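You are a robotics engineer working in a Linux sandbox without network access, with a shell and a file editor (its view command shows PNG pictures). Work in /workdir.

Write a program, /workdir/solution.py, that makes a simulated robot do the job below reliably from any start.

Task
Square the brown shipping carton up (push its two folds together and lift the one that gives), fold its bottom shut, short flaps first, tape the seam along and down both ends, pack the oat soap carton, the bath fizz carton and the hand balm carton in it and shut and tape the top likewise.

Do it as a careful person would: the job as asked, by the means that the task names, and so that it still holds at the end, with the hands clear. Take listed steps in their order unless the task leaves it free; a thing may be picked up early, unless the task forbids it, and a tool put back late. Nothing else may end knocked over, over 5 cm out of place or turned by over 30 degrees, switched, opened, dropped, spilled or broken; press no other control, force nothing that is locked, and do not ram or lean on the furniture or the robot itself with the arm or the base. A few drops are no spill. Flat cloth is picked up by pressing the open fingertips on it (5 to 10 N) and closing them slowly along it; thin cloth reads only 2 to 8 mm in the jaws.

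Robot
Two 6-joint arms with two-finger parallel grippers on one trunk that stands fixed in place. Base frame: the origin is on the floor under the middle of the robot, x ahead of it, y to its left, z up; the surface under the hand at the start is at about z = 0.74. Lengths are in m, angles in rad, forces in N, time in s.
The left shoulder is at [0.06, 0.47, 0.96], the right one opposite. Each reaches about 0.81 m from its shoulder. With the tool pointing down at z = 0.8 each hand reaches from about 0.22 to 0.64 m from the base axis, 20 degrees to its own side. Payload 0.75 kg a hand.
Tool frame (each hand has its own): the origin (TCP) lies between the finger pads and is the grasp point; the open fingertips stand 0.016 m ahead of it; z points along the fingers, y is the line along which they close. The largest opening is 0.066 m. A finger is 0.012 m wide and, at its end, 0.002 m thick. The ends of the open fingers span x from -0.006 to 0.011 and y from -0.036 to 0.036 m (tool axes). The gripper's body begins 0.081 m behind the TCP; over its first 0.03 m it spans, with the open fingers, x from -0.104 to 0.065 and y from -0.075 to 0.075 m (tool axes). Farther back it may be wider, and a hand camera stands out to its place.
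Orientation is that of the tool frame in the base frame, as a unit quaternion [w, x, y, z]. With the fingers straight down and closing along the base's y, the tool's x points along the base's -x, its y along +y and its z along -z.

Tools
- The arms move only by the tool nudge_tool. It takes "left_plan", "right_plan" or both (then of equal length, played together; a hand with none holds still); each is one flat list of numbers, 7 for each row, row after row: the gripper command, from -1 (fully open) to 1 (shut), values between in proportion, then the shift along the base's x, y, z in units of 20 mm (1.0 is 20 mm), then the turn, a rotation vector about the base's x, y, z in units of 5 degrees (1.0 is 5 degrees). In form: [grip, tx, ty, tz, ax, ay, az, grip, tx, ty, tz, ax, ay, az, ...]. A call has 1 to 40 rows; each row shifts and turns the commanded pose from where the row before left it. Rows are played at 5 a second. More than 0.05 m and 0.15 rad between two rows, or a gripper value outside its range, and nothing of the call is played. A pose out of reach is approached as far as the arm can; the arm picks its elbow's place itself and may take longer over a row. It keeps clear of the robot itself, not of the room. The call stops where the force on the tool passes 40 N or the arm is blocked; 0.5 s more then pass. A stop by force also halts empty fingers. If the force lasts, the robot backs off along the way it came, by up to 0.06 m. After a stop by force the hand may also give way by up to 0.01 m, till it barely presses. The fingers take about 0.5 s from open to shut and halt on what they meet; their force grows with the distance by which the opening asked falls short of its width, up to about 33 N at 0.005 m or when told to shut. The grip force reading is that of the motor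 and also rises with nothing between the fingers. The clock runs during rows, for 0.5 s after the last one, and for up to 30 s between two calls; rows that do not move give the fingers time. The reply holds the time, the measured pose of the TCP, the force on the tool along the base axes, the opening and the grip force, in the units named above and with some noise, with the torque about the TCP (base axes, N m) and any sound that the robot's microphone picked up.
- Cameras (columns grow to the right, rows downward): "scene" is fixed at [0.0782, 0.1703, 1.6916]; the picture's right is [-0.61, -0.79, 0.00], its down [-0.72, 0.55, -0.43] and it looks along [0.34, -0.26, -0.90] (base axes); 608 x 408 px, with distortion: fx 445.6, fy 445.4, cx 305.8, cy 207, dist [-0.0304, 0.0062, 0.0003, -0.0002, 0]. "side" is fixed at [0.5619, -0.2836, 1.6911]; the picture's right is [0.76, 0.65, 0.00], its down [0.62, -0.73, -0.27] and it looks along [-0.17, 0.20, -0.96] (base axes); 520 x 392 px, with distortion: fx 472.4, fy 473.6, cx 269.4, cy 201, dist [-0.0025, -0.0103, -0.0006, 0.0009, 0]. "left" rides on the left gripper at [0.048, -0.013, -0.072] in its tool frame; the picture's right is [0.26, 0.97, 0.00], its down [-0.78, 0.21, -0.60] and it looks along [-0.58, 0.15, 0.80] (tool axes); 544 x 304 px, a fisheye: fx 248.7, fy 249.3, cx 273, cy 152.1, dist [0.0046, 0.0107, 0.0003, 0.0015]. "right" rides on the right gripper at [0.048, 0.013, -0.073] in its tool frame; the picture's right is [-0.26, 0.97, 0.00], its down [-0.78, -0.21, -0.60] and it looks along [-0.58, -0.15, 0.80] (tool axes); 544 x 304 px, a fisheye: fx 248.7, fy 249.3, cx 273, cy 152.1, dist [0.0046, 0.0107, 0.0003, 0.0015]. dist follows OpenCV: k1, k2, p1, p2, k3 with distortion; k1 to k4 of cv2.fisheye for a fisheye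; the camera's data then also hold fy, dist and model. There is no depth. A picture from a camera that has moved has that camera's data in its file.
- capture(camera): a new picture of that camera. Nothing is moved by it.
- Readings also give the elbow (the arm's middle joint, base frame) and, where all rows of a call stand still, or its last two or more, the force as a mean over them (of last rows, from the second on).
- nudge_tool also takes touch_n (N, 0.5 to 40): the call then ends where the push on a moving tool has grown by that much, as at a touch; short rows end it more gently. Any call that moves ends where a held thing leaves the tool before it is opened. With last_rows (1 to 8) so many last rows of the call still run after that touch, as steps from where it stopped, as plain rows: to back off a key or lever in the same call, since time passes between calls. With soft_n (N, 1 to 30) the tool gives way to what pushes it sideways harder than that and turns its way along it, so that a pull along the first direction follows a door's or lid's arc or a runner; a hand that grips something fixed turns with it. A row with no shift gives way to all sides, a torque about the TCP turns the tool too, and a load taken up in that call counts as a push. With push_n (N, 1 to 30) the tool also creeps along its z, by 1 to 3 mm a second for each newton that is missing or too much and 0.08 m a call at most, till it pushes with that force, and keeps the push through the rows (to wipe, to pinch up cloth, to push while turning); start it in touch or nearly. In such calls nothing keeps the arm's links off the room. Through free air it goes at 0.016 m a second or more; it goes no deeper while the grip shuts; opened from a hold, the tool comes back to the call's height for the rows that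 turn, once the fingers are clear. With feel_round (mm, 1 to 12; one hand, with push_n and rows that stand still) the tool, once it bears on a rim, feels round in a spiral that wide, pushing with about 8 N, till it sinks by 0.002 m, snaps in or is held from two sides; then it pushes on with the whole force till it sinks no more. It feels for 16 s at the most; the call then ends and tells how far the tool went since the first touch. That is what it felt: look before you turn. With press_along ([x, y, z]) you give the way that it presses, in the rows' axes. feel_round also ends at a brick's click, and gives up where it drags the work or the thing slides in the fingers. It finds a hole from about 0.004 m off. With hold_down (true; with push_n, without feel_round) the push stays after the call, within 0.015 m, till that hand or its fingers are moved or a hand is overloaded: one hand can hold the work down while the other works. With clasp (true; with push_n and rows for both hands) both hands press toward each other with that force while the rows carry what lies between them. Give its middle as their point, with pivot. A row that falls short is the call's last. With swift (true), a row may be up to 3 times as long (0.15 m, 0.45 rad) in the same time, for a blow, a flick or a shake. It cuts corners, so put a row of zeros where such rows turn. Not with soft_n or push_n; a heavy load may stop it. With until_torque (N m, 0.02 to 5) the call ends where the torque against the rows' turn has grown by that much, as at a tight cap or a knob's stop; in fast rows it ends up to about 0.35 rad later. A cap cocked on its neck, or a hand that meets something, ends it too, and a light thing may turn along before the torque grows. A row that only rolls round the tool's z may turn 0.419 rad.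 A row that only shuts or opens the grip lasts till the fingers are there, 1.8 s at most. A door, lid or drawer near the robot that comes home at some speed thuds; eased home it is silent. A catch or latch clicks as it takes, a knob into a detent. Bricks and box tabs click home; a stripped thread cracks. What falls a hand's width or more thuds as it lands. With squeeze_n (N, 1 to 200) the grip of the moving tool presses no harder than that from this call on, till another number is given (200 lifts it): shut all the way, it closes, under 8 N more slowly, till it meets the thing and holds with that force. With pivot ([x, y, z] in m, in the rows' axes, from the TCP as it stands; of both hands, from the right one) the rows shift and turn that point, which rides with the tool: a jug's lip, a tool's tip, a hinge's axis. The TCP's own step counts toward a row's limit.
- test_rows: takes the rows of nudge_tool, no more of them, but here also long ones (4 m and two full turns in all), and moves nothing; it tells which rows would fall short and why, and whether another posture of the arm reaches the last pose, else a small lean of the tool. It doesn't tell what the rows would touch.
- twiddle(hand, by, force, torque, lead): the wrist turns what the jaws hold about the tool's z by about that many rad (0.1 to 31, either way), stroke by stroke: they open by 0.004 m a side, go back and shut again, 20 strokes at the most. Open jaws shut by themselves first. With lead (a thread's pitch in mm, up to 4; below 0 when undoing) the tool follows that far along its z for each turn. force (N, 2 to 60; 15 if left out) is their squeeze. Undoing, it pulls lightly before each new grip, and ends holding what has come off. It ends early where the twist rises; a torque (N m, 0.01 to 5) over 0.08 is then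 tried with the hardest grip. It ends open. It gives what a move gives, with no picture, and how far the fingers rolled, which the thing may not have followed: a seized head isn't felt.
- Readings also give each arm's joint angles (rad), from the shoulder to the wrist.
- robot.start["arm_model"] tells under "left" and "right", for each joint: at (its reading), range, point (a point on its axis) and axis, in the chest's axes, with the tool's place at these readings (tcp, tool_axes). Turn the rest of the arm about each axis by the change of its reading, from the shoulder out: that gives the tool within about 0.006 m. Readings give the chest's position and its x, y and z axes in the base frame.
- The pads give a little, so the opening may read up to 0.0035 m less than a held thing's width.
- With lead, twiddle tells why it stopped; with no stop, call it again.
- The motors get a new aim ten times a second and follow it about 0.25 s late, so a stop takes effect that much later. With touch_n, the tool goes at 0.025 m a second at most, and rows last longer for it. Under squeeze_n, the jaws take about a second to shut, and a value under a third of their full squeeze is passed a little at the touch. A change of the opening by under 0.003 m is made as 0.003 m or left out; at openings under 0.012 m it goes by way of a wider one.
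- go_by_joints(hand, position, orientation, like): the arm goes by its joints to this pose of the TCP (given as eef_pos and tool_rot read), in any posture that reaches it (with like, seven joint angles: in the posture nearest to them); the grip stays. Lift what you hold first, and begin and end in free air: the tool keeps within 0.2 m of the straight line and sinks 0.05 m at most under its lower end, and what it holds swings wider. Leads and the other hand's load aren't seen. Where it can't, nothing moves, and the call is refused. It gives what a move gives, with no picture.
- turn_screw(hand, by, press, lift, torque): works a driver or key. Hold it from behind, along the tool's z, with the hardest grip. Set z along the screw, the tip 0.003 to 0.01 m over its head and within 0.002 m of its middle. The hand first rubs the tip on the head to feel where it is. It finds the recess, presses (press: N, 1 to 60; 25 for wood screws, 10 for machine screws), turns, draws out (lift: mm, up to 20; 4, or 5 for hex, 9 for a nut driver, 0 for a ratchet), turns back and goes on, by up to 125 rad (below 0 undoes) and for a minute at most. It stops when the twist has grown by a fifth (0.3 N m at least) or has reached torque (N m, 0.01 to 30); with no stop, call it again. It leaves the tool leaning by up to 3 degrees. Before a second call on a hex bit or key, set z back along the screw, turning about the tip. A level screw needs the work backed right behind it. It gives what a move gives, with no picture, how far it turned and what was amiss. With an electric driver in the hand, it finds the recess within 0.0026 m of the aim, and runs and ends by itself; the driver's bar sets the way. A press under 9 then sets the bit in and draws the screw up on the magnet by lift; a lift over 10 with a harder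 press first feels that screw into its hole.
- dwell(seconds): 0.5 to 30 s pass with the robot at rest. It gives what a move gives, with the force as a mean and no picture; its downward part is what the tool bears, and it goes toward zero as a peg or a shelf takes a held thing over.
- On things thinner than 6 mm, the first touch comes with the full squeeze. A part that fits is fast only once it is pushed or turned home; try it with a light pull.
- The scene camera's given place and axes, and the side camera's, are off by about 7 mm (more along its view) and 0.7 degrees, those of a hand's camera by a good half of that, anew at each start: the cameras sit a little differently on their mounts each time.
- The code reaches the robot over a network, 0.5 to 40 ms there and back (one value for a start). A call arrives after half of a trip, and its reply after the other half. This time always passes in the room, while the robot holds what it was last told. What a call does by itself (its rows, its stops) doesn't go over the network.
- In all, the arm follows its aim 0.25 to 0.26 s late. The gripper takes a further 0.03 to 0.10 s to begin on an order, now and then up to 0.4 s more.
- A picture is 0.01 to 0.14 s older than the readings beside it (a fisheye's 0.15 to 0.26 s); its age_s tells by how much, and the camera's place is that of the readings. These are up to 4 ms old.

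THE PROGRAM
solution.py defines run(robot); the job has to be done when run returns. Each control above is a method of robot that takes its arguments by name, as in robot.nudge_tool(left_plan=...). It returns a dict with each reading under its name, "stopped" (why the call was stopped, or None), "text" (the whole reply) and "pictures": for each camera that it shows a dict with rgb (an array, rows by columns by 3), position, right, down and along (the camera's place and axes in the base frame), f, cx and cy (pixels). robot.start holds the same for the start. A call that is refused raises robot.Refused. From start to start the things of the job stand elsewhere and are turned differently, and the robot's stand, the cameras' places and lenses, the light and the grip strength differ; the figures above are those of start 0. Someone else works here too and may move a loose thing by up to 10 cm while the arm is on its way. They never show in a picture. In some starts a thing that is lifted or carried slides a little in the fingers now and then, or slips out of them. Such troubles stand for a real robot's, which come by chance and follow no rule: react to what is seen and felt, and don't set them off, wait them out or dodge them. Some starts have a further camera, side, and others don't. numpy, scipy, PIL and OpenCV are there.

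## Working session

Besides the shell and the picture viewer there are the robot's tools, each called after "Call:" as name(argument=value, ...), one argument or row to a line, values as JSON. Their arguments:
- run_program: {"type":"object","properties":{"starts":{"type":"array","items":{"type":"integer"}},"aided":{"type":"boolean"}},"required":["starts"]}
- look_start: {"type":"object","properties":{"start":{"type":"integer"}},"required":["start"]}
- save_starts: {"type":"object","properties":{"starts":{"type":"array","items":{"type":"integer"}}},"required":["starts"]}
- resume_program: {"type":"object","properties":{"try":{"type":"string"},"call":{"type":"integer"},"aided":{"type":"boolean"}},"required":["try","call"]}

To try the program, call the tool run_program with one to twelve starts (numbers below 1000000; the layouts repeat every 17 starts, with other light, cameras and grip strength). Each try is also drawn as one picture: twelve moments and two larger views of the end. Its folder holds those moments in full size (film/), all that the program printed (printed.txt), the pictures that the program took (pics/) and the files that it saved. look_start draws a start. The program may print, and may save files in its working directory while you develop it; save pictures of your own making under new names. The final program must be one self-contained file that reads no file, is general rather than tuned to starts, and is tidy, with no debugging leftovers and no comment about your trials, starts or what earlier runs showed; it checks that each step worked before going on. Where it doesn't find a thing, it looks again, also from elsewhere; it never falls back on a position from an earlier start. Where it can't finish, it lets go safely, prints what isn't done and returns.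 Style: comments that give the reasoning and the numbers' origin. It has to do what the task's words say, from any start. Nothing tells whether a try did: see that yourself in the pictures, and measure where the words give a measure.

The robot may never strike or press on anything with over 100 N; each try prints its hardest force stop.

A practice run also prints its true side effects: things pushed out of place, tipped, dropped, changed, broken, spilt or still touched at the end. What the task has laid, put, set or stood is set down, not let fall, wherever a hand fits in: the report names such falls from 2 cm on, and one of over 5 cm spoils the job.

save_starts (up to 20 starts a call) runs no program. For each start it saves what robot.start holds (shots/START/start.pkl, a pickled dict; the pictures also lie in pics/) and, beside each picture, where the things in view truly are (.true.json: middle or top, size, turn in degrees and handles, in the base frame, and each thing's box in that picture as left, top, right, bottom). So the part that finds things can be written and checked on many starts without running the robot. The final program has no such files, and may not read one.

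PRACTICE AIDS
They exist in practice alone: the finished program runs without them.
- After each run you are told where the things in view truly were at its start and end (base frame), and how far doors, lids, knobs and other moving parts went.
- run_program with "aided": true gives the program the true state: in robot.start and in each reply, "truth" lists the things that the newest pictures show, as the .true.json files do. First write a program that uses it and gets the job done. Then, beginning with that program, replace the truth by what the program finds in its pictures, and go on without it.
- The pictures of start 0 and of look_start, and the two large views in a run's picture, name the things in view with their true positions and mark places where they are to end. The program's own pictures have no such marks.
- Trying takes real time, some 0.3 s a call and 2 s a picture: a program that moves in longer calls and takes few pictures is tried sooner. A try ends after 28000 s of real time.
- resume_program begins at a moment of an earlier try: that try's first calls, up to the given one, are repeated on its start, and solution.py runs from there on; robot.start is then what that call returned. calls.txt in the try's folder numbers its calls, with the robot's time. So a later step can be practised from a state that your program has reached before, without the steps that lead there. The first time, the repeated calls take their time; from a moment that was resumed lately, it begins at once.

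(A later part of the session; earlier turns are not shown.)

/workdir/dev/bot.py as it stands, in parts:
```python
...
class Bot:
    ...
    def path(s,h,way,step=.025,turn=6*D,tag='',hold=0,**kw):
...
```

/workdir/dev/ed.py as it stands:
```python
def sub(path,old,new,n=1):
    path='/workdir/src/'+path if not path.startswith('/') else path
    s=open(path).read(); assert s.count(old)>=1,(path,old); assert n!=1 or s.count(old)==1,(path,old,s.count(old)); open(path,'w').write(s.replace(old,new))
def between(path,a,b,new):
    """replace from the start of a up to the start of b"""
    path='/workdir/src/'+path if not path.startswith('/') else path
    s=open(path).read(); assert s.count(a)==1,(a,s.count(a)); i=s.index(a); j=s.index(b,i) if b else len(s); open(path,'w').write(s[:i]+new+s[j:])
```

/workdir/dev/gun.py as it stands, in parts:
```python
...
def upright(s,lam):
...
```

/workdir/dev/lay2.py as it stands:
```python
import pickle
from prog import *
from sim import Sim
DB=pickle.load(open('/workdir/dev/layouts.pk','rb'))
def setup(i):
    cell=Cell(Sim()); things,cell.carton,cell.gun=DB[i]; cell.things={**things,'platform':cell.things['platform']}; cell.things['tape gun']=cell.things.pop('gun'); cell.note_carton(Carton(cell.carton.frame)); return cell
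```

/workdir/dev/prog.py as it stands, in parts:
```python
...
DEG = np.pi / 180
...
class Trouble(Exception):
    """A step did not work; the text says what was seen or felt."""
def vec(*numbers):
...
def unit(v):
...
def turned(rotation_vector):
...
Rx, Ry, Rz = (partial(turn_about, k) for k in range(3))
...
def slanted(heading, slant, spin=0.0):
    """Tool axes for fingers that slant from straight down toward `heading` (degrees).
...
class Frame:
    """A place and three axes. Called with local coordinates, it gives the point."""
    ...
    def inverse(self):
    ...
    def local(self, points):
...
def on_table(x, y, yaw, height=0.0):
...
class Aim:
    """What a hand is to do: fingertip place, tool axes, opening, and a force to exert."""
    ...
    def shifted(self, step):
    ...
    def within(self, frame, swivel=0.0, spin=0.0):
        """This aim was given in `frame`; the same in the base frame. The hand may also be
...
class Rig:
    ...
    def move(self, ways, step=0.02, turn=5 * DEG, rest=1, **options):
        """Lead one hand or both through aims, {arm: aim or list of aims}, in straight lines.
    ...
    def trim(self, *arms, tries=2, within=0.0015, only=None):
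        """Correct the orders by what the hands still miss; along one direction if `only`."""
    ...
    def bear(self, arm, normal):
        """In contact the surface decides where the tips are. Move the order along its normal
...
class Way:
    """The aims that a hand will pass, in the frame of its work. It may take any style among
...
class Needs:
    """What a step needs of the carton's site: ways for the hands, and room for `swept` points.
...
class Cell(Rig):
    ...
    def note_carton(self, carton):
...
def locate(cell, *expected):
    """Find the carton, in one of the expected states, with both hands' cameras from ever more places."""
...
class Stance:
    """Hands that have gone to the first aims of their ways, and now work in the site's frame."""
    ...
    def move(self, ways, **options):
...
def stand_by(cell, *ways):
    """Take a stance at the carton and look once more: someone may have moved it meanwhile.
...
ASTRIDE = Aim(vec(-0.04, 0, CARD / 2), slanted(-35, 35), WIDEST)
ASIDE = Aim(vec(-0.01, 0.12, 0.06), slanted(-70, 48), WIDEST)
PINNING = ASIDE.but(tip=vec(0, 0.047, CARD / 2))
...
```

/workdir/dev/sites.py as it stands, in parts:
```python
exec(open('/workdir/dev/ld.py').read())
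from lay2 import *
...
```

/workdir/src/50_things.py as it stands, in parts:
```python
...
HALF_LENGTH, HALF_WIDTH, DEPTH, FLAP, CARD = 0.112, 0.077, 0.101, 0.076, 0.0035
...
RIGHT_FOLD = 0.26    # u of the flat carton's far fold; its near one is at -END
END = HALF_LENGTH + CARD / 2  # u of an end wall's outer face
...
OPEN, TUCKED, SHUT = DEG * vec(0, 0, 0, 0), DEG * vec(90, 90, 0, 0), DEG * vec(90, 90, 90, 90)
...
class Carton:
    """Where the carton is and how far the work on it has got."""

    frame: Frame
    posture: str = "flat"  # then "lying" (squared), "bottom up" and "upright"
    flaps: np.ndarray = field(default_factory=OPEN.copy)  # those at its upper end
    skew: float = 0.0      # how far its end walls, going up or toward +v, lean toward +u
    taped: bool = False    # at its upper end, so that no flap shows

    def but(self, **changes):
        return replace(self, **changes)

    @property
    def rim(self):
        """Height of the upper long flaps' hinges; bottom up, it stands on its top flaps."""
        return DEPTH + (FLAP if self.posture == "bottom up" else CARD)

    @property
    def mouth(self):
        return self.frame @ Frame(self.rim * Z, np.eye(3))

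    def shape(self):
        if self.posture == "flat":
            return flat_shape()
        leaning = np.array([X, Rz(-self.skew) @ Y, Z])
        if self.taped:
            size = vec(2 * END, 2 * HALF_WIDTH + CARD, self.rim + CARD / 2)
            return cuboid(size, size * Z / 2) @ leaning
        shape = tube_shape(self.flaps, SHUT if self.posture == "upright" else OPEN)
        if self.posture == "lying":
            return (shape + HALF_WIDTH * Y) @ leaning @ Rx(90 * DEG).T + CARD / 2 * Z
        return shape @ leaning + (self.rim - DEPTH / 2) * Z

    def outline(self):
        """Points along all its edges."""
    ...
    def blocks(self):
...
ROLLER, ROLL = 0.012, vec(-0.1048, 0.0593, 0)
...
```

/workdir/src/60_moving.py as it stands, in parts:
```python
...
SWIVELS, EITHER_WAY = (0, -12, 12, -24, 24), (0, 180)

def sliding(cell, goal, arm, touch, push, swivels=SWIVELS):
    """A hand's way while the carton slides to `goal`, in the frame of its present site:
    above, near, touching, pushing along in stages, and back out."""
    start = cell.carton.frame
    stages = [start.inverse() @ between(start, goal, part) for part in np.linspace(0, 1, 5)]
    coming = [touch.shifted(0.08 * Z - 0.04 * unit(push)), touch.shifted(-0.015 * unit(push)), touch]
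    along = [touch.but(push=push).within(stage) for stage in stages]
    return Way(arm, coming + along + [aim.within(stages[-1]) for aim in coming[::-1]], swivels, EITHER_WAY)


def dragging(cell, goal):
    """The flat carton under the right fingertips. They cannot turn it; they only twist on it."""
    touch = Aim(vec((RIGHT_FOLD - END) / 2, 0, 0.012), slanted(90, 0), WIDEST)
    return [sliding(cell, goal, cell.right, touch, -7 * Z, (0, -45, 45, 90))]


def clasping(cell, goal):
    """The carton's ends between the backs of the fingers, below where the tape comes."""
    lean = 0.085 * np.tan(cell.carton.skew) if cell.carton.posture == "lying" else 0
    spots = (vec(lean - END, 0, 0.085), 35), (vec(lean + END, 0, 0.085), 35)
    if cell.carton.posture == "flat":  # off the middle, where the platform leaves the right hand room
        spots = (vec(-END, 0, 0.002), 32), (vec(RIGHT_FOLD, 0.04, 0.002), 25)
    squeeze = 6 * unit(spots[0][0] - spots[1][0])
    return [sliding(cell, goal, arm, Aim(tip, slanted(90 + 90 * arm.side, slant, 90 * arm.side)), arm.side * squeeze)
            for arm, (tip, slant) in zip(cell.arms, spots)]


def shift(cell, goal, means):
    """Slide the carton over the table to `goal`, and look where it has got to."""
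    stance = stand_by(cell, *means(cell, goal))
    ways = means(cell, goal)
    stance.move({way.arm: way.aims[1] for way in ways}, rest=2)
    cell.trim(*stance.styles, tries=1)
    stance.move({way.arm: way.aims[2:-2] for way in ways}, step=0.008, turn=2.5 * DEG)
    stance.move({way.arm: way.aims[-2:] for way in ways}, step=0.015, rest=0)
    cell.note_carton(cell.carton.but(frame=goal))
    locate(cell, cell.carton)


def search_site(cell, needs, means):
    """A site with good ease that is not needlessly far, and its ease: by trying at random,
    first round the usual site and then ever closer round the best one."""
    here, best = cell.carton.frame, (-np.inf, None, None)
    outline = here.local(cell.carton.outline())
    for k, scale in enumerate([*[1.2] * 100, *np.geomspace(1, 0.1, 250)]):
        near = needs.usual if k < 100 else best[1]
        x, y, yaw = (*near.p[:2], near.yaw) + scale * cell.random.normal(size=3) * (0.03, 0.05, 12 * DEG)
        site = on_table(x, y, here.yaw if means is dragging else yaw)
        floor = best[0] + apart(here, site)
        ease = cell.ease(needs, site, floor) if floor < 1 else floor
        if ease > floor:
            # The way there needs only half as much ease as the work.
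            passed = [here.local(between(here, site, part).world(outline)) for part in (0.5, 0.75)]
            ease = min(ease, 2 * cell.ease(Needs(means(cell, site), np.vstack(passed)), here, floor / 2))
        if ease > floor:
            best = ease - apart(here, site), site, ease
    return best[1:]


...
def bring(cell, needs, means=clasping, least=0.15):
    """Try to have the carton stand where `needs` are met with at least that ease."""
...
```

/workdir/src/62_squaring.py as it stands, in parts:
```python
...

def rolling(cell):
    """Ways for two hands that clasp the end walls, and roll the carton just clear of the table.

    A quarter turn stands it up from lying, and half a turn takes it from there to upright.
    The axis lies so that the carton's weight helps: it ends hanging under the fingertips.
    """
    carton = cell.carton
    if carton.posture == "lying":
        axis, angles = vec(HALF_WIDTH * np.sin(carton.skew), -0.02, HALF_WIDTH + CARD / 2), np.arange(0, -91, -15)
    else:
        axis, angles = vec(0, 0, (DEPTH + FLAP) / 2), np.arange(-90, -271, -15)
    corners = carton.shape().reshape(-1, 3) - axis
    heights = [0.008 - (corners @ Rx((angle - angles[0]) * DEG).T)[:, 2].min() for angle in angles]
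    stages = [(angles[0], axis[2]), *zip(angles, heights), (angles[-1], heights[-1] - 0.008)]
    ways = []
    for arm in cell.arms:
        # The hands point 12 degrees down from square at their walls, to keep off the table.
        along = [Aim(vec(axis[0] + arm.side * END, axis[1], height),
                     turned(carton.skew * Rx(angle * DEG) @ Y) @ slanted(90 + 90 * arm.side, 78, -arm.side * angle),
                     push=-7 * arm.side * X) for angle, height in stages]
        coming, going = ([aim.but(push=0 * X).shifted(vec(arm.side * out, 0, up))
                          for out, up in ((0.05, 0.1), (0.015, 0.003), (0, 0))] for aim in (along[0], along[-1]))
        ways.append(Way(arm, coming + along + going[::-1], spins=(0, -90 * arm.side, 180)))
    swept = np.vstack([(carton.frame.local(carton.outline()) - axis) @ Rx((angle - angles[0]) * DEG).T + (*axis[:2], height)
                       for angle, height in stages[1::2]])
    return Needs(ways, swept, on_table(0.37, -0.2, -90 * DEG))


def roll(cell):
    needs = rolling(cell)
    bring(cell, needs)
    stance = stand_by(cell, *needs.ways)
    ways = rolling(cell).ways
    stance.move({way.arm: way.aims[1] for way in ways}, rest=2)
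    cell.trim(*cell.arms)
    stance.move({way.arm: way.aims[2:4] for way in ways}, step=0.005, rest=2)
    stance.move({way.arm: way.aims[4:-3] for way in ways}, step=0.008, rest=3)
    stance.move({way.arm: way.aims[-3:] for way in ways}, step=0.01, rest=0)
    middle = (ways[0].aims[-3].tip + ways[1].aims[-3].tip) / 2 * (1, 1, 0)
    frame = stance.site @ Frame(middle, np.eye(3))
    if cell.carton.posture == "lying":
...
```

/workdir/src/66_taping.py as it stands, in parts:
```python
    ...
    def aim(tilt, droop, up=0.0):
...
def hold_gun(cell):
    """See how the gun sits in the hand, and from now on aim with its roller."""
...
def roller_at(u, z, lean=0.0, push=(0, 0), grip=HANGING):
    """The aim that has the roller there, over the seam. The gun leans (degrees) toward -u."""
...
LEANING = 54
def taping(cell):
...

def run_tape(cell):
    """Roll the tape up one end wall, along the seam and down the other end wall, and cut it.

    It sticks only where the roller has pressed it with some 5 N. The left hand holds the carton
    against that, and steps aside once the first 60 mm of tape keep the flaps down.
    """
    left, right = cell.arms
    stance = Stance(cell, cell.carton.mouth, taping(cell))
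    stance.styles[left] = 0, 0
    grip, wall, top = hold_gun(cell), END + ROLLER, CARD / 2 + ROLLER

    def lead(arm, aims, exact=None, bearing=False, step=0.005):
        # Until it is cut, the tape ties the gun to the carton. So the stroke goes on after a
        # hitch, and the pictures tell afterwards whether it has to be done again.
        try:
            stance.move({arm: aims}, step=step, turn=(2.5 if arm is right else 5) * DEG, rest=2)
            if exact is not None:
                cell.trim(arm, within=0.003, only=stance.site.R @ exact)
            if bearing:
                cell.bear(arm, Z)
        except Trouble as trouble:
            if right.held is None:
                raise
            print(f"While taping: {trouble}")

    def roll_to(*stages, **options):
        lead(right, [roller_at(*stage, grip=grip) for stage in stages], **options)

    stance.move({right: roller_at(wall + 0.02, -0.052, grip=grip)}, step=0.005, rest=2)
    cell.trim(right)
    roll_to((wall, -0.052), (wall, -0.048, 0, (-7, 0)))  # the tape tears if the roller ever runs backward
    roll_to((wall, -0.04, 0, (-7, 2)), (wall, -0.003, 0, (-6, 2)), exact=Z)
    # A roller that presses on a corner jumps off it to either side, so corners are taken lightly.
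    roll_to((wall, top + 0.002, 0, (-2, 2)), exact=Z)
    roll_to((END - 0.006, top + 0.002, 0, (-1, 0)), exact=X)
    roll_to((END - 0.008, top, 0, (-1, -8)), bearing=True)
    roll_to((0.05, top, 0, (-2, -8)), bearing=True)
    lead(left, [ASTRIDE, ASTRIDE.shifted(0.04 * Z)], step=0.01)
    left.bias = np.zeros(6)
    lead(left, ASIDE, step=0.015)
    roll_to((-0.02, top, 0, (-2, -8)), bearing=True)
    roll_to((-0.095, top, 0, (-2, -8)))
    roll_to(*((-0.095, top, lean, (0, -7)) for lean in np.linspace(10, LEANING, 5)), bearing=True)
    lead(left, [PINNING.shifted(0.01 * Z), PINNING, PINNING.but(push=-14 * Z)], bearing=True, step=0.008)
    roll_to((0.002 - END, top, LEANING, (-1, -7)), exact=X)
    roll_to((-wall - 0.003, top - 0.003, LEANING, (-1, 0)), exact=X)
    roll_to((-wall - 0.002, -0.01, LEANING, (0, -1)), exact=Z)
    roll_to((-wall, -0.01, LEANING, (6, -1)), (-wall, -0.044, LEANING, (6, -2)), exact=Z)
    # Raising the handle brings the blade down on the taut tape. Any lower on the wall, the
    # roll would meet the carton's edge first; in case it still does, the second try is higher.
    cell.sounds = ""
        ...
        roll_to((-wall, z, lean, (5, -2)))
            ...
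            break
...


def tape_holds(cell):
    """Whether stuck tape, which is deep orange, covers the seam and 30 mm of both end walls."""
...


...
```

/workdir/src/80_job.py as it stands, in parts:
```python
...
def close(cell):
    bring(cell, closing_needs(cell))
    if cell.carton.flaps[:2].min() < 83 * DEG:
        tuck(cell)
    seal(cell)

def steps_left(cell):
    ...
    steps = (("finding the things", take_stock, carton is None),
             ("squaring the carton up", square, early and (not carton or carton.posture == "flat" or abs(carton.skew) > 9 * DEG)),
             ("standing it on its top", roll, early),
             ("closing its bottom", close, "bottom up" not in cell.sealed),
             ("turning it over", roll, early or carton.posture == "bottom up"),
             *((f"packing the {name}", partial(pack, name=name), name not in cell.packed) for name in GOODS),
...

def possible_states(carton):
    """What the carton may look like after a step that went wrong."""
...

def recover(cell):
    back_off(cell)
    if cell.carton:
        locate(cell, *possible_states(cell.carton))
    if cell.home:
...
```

```bash
cd /workdir
cat > /tmp/e1.py <<'E'
import sys; sys.path.insert(0,'/workdir/dev')
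from ed import *
# ---- carton
sub('50_things.py','''    posture: str = "flat"  # then "lying" (squared), "bottom up" and "upright"
''','''    posture: str = "flat"  # then "lying" (squared), "bottom up", "on its side" and "upright"
''')
sub('50_things.py','''    @property
    def rim(self):''','''    @property
    def lies(self):
        return self.posture in ("lying", "on its side")

    @property
    def rim(self):''')
sub('50_things.py','''SHUT if self.posture == "upright" else OPEN)
        if self.posture == "lying":''','''SHUT if self.posture in ("on its side", "upright") else OPEN)
        if self.lies:''')
# ---- moving
between('60_moving.py','def sliding(','def dragging(','''def floppy(cell):
    """Until its bottom is taped, the table's friction would shear or trip the squared carton."""
    return cell.carton.posture != "flat" and not cell.sealed


def sliding(cell, goal, arm, touch, push, swivels=SWIVELS):
    """A hand's way while the carton slides to `goal`, in the frame of its present site:
    above, near, touching, pushing, going along in stages, and all that in reverse."""
    start = cell.carton.frame
    stages = [start.inverse() @ between(start, goal, part) for part in np.linspace(0, 1, 5)]
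    coming = [touch.shifted(0.08 * Z - 0.04 * unit(push)), touch.shifted(-0.015 * unit(push)), touch, touch.but(push=push)]
    along = [coming[-1].shifted(0.008 * floppy(cell) * Z).within(stage) for stage in stages]
    return Way(arm, coming + along + [aim.within(stages[-1]) for aim in coming[::-1]], swivels, EITHER_WAY)


''')
between('60_moving.py','def clasping(','    squeeze = 6','''def clasping(cell, goal):
    """The carton's ends between the backs of the fingers: below where the tape comes, but so
    high that the hands' rails pass over the flaps."""
    carton = cell.carton
    height = max(0.085, carton.shape()[..., 2].max() - 0.1)
    lean = height * np.tan(carton.skew) * carton.lies
    spots = (vec(lean - END, 0, height), 35), (vec(lean + END, 0, height), 35)
    if carton.posture == "flat":  # off the middle, where the platform leaves the right hand room
        spots = (vec(-END, 0, 0.002), 32), (vec(RIGHT_FOLD, 0.04, 0.002), 25)
''')
between('60_moving.py','def shift(','def search_site(','''def carry(cell, stance, ways, lifts):
    """Follow the ways of a clasp or a drag. Going up, the arms lag by as much as 15 mm, and
    unequally. So at each of the aims numbered in `lifts`, their heights are put right."""
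    def follow(first, last, **options):
        stance.move({way.arm: way.aims[first:last] for way in ways}, **options)

    follow(1, 2, rest=2)
    cell.trim(*stance.styles)
    follow(2, 4, step=0.005)
    biases = {arm: arm.bias for arm in stance.styles}
    for first, last in zip([3, *lifts], [*lifts, -5]):
        follow(first + 1, last + 1, step=0.008, turn=4 * DEG, rest=2)
        if last > 0:
            cell.trim(*stance.styles, only=Z, within=0.003)
    for arm, bias in biases.items():
        arm.bias = bias
    follow(-4, -3, step=0.006, rest=2)
    follow(-3, None, step=0.012, rest=0)


def shift(cell, goal, means):
    """Slide the carton over the table to `goal`, and look where it has got to."""
    stance = stand_by(cell, *means(cell, goal))
    carry(cell, stance, means(cell, goal), [4] * floppy(cell))
    cell.note_carton(cell.carton.but(frame=goal))
    locate(cell, cell.carton)


''')
between('62_squaring.py','def rolling(',None,'''def rolling(cell):
    """Ways for two hands that clasp the end walls, lift the carton 20 mm clear, and roll it.

    A quarter turn stands it up, and half a turn takes it from bottom up to upright. The axis
    lies so that the carton's weight helps: it ends hanging under the fingertips.
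    """
    carton = cell.carton
    if carton.lies:
        axis, angles = vec(HALF_WIDTH * np.sin(carton.skew), -0.03, HALF_WIDTH + CARD / 2), np.arange(0, -91, -15)
    else:
        axis, angles = vec(0, 0, (DEPTH + FLAP) / 2), np.arange(-90, -271, -15)
    around = (carton.frame.local(carton.outline()) - axis) @ Rx((angles[0] - angles) * DEG)
    depths = -around[..., 2].min(1)
    heights = np.maximum.accumulate(depths) + 0.02
    stages = [(angles[0], axis[2]), *zip(angles, heights), (angles[-1], depths[-1] + CARD / 2)]
    ways = []
    for arm in cell.arms:
        # The hands point a little down from square at their walls, to keep off the table.
        along = [Aim(vec(axis[0] + arm.side * END, axis[1], height),
                     turned(carton.skew * Rx(angle * DEG) @ Y) @ slanted(90 + 90 * arm.side, 90 - PITCH, -arm.side * angle),
                     push=-7 * arm.side * X) for angle, height in stages]
        coming, going = ([aim.but(push=0 * X).shifted(vec(arm.side * out, 0, up))
                          for out, up in ((0.05, 0.1), (0.015, 0.003), (0, 0))] for aim in (along[0], along[-1]))
        ways.append(Way(arm, coming + along + going[::-1], spins=(0, -90 * arm.side, 180)))
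    swept = np.vstack([points + (*axis[:2], height) for points, height in zip(around[::2], heights[::2])])
    return Needs(ways, swept, on_table(0.37, -0.2, -90 * DEG))


PITCH = 6


def roll(cell):
    needs = rolling(cell)
    bring(cell, needs)
    stance = stand_by(cell, *needs.ways)
    before, ways = cell.carton, rolling(cell).ways
    carry(cell, stance, ways, [4, 6, 8])
    frame = stance.site @ Frame((ways[0].aims[-3].tip + ways[1].aims[-3].tip) / 2 * (1, 1, 0), np.eye(3))
    after = Carton(frame, "upright" if cell.sealed else "bottom up", skew=before.skew * (1 if before.lies else -1))
    cell.things["carton"] += after.blocks()
    locate(cell, after)
''')
# ---- job
sub('80_job.py','''    if cell.carton.flaps[:2].min() < 83 * DEG:
''','''    if cell.carton.flaps[:2].min() < 83 * DEG and cell.carton.flaps[2:].max() < 15 * DEG:
''')
sub('80_job.py','abs(carton.skew) > 9 * DEG','abs(carton.skew) > 12 * DEG')
sub('80_job.py','early or carton.posture == "bottom up"','early or carton.posture != "upright"')
between('80_job.py','def possible_states','def recover','''def possible_states(cell):
    """What the carton may look like after a step that went wrong."""
    carton, frame, skew = cell.carton, cell.carton.frame, cell.carton.skew
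    if carton.posture in ("flat", "lying"):
        return [carton, Carton(frame), Carton(frame, "bottom up", skew=skew),
                *(Carton(frame, "lying", skew=angle * DEG) for angle in (5, 20, 35, 50, 65))]
    if cell.sealed and carton.posture != "upright":
        return [carton, Carton(frame, "on its side"), Carton(frame, "upright")]
    flaps = (0, 0, 0, 0), (90, 90, 0, 0), (60, 60, 0, 0), (90, 90, 25, 25), (90, 90, 90, 90)
    return [carton, *(Carton(frame, carton.posture, DEG * vec(*angles), skew) for angles in flaps),
            Carton(frame, carton.posture, SHUT, skew, taped=True)]


''')
sub('80_job.py','possible_states(cell.carton)','possible_states(cell)')
# ---- taping
between('66_taping.py','def run_tape(','def tape_holds(','''def run_tape(cell):
    """Roll the tape up one end wall, along the seam and down the other end wall, and cut it.

    It sticks only where the roller has pressed it with some 5 N. The left hand weighs the carton
    down against that, and steps aside once the first 60 mm of tape keep the flaps down.
    """
    left, right = cell.arms
    stance = Stance(cell, cell.carton.mouth, taping(cell))
    stance.styles[left] = 0, 0
    grip, wall, top = hold_gun(cell), END + ROLLER, CARD / 2 + ROLLER
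    pressed = wall - 0.011  # where the roller reads when it presses, as the gun gives in the fingers

    def lead(arm, aims, exact=None, bearing=None, step=0.005):
        # Until it is cut, the tape ties the gun to the carton. So the stroke goes on after a
        # hitch, and the pictures tell afterwards whether it has to be done again.
        try:
            stance.move({arm: aims}, step=step, turn=(2.5 if arm is right else 5) * DEG, rest=2)
            if exact is not None:
                cell.trim(arm, within=0.003, only=stance.site.R @ exact)
            if bearing is not None:
                cell.bear(arm, stance.site.R @ bearing)
        except Trouble as trouble:
            if right.held is None:
                raise
            print(f"While taping: {trouble}")
            return False
        return True

    def roll_to(*stages, **options):
        return lead(right, [roller_at(*stage, grip=grip) for stage in stages], **options)

    stance.move({right: roller_at(wall + 0.02, -0.052, grip=grip), left: ASTRIDE.but(push=-20 * Z)}, step=0.005, rest=2)
    cell.trim(right)
    roll_to((wall, -0.052), (pressed, -0.048, 0, (-4.8, 0)), bearing=X)
    roll_to((pressed, -0.04, 0, (-4.8, 2)), (pressed, -0.003, 0, (-4.5, 2)), exact=Z)
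    # A roller that presses on a corner jumps off it to either side, so corners are taken lightly.
    # If it still slips back down the wall, it comes down farther in.
    for inset in 0.02, 0.035, 0.05:
        roll_to((wall, top + 0.006, 0, (-2, 2)), exact=Z)
        roll_to((END - inset, top + 0.006, 0, (-1, 0)), exact=X)
        lead(left, ASTRIDE.but(push=-13 * Z))
        if roll_to((END - inset, top, 0, (-1, -8)), bearing=Z):
            break
    roll_to((0.045, top, 0, (-2, -8)), exact=X, bearing=Z)
    lead(left, [ASTRIDE, ASTRIDE.shifted(0.04 * Z)], step=0.01)
    left.bias = np.zeros(6)
    lead(left, ASIDE, step=0.015)
    for u in -0.02, -0.088:
        roll_to((u, top, 0, (-2, -8)), exact=X, bearing=Z)
    roll_to(*((-0.09, top, lean, (0, -7)) for lean in np.linspace(10, LEANING, 5)), bearing=Z)
    lead(left, [PINNING.shifted(0.01 * Z), PINNING, PINNING.but(push=-10 * Z)], bearing=Z, step=0.008)
    roll_to((0.002 - END, top, LEANING, (-1, -7)), exact=X)
    roll_to((-wall - 0.003, top - 0.003, LEANING, (-1, 0)), exact=X)
    lead(left, PINNING.but(push=-20 * Z))
    roll_to((-wall - 0.002, -0.008, LEANING, (0, -1)), exact=Z)
    roll_to((-pressed, -0.008, LEANING, (4.3, -1)), bearing=X)
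    roll_to((-pressed, -0.039, LEANING, (4.3, -2)), exact=Z)
    # Raising the handle brings the blade down on the taut tape. Any lower on the wall, the
    # roll would meet the carton's edge first; in case it still does, the second try is higher.
    cell.sounds = ""
    for z, lean in itertools.product((-0.041, -0.031), range(50, 28, -3)):
        roll_to((-pressed, z, lean, (3.5, -2)))
        if "snap" in cell.sounds:
            break
    roll_to((-wall, z, lean), (-0.155, -0.055, lean), (-0.155, 0.06, 30), step=0.012)
    lead(left, [PINNING, PINNING.shifted(0.05 * Z)], step=0.01)
    if "snap" not in cell.sounds:
        raise Trouble("the tape was not heard to be cut")


''')
E
python3 /tmp/e1.py && ./build.py && cat dev/sites.py | head -60; cat solution.py
```

```text
exec(open('/workdir/dev/ld.py').read())
from lay2 import *
def mock_bring(cell,needs,means=clasping,least=.15,tag=''):
    o=''
    for _ in range(5):
        now=cell.ease(needs,cell.carton.frame)
        site,best=choose_site(cell,needs,means) if now<.55 else (None,0)
        if now>max(least,.6*best) or best<least: break
        cell.note_carton(cell.carton.but(frame=site)); o+='>'
    e=cell.ease(needs,cell.carton.frame)
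    print(f' {tag}{o}{fs(cell.carton.frame)} {e:.2f}',why(cell,needs,cell.carton.frame) if e<.5 else '',f'[best {best:.2f}]' if e<least else '',end='',flush=True); return e>least
for i in map(int,sys.argv[1:]):
    cell=setup(i); print(i,end=':'); t=time.time()
    n=squaring_needs(cell)
    if not mock_bring(cell,n,dragging,.4,'sq'):
        mock_bring(cell,Needs(clasping(cell,cell.carton.frame),Carton(BASE).outline(),n.usual),dragging,tag='dr'); mock_bring(cell,n,tag='sq')
    cell.note_carton(Carton(cell.carton.frame,'lying',skew=5*DEG)); mock_bring(cell,rolling(cell),tag='roll')
    cell.note_carton(Carton(cell.carton.frame@Frame(vec(.007,-.02,0),np.eye(3)),'bottom up')); mock_bring(cell,closing_needs(cell),tag='close')
    cell.note_carton(cell.carton.but(flaps=SHUT)); mock_bring(cell,rolling(cell),tag='turn')
    cell.note_carton(Carton(cell.carton.frame,'upright')); mock_bring(cell,closing_needs(cell),tag='close')
    print(f' {time.time()-t:.0f}s')
import sys; sys.path.insert(0,'/workdir/dev')
from hooks import *
def run(robot): go(robot,goods=1,patience=3)
```

```bash
cd /workdir && (python3 dev/sites.py 0 1 2 3 4 5 6 7 8 > /tmp/s1.txt 2>&1 & python3 dev/sites.py 9 10 11 12 13 14 15 16 > /tmp/s2.txt 2>&1; wait); cat /tmp/s1.txt /tmp/s2.txt | cut -c1-420
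```

```text
0: sq>(361 -92 -85) 1.00   roll(361 -92 -85) 1.00   close>(345 -102 -45) 1.00   turn>(343 -109 -86) 1.00   close>(380 -127 -37) 1.00   5s
1: sq(404 -140 -52) -0.32 C-platf:-0.3 C-leafl:0.6 [best 0.37] dr(404 -140 -52) 0.80   sq>(413 -143 -59) 1.00   roll>(414 -143 -65) 1.00   close>(364 -145 -36) 1.00   turn>(366 -146 -82) 1.00   close>(356 -119 -47) 1.00   6s
2: sq(314 -236 -69) -2.14 C-platf:-2.1 r1.1-tape :0.5 l0.1-platf:0.6 [best -0.32] dr(314 -236 -69) 1.00   sq>(366 -235 -76) 0.71   roll>(387 -233 -70) 1.00   close>(345 -166 -35) 1.00   turn>(388 -247 -76) 1.00   close>(383 -166 -30) 0.88   10s
3: sq>(402 -147 -111) 0.90   roll>(400 -158 -107) 1.00   close>(362 -153 -35) 1.00   turn>(360 -153 -82) 1.00   close>(377 -144 -38) 1.00   5s
4: sq>(459 -195 -84) 0.92   roll>(453 -152 -76) 1.00   close>(365 -144 -36) 1.00   turn>(378 -178 -79) 1.00   close>(384 -154 -34) 1.00   8s
5: sq>(397 -222 -85) 1.00   roll(397 -222 -85) 1.00   close>(354 -162 -35) 1.00   turn>(351 -173 -84) 1.00   close>(382 -151 -35) 1.00   6s
6: sq(359 -246 -78) 0.75   roll(359 -246 -78) 0.99   close>(347 -166 -34) 1.00   turn>(377 -252 -79) 1.00   close>(386 -155 -34) 1.00   5s
7: sq>(383 -196 -102) 1.00   roll(383 -196 -102) 1.00   close>(354 -162 -35) 1.00   turn>(363 -187 -82) 1.00   close>(382 -152 -35) 1.00   6s
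8: sq(402 -78 -75) 0.92   roll>(388 -50 -76) 1.00   close>(350 -108 -46) 1.00   turn>(352 -109 -84) 1.00   close>(380 -127 -37) 1.00   5s
9: sq>(405 -157 -95) 1.00   roll>(409 -156 -105) 1.00   close>(362 -153 -35) 1.00   turn>(394 -148 -103) 1.00   close>(390 -144 -35) 1.00   6s
10: sq>(430 -151 -95) 1.00   roll(430 -151 -95) 1.00   close>(365 -146 -36) 1.00   turn>(365 -145 -82) 1.00   close>(376 -145 -38) 1.00   5s
11: sq(441 -160 -120) -1.29 l0.2q2:-1.3 C-leafl:0.2 C-board:0.5 [best -0.36] dr>(384 -169 -120) 0.43 l0.2-bath :0.4  sq>(344 -215 -93) 0.71   roll>(360 -222 -101) 0.94   close>(347 -164 -36) 1.00   turn>(346 -229 -94) 1.00   close>(378 -143 -38) 1.00   26s
12: sq>(365 -232 -101) 0.66   roll(365 -232 -101) 0.87   close>(350 -163 -35) 1.00   turn>(356 -228 -83) 1.00   close>(385 -155 -34) 1.00   6s
13: sq>(421 -152 -105) 1.00   roll>(418 -160 -104) 1.00   close>(362 -153 -35) 1.00   turn>(359 -179 -85) 1.00   close>(379 -147 -36) 1.00   7s
14: sq>(401 -158 -113) 0.55   roll>(393 -154 -74) 1.00   close>(363 -150 -35) 1.00   turn>(352 -252 -84) 1.00   close>(356 -129 -46) 0.95   10s
15: sq(341 -115 -116) -2.25 C-platf:-2.2 r1.1-platf:-1.4 C-leafl:0.4 [best -0.57] dr>(346 -131 -116) 0.61   sq>(348 -129 -95) 1.00   roll>(349 -130 -90) 1.00   close>(348 -144 -34) 1.00   turn>(357 -146 -83) 1.00   close>(352 -116 -49) 1.00   10s
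16: sq>(354 -202 -96) 1.00   roll(354 -202 -96) 0.86   close>(345 -162 -36) 1.00   turn>(353 -216 -84) 1.00   close>(375 -146 -39) 1.00   6s
```

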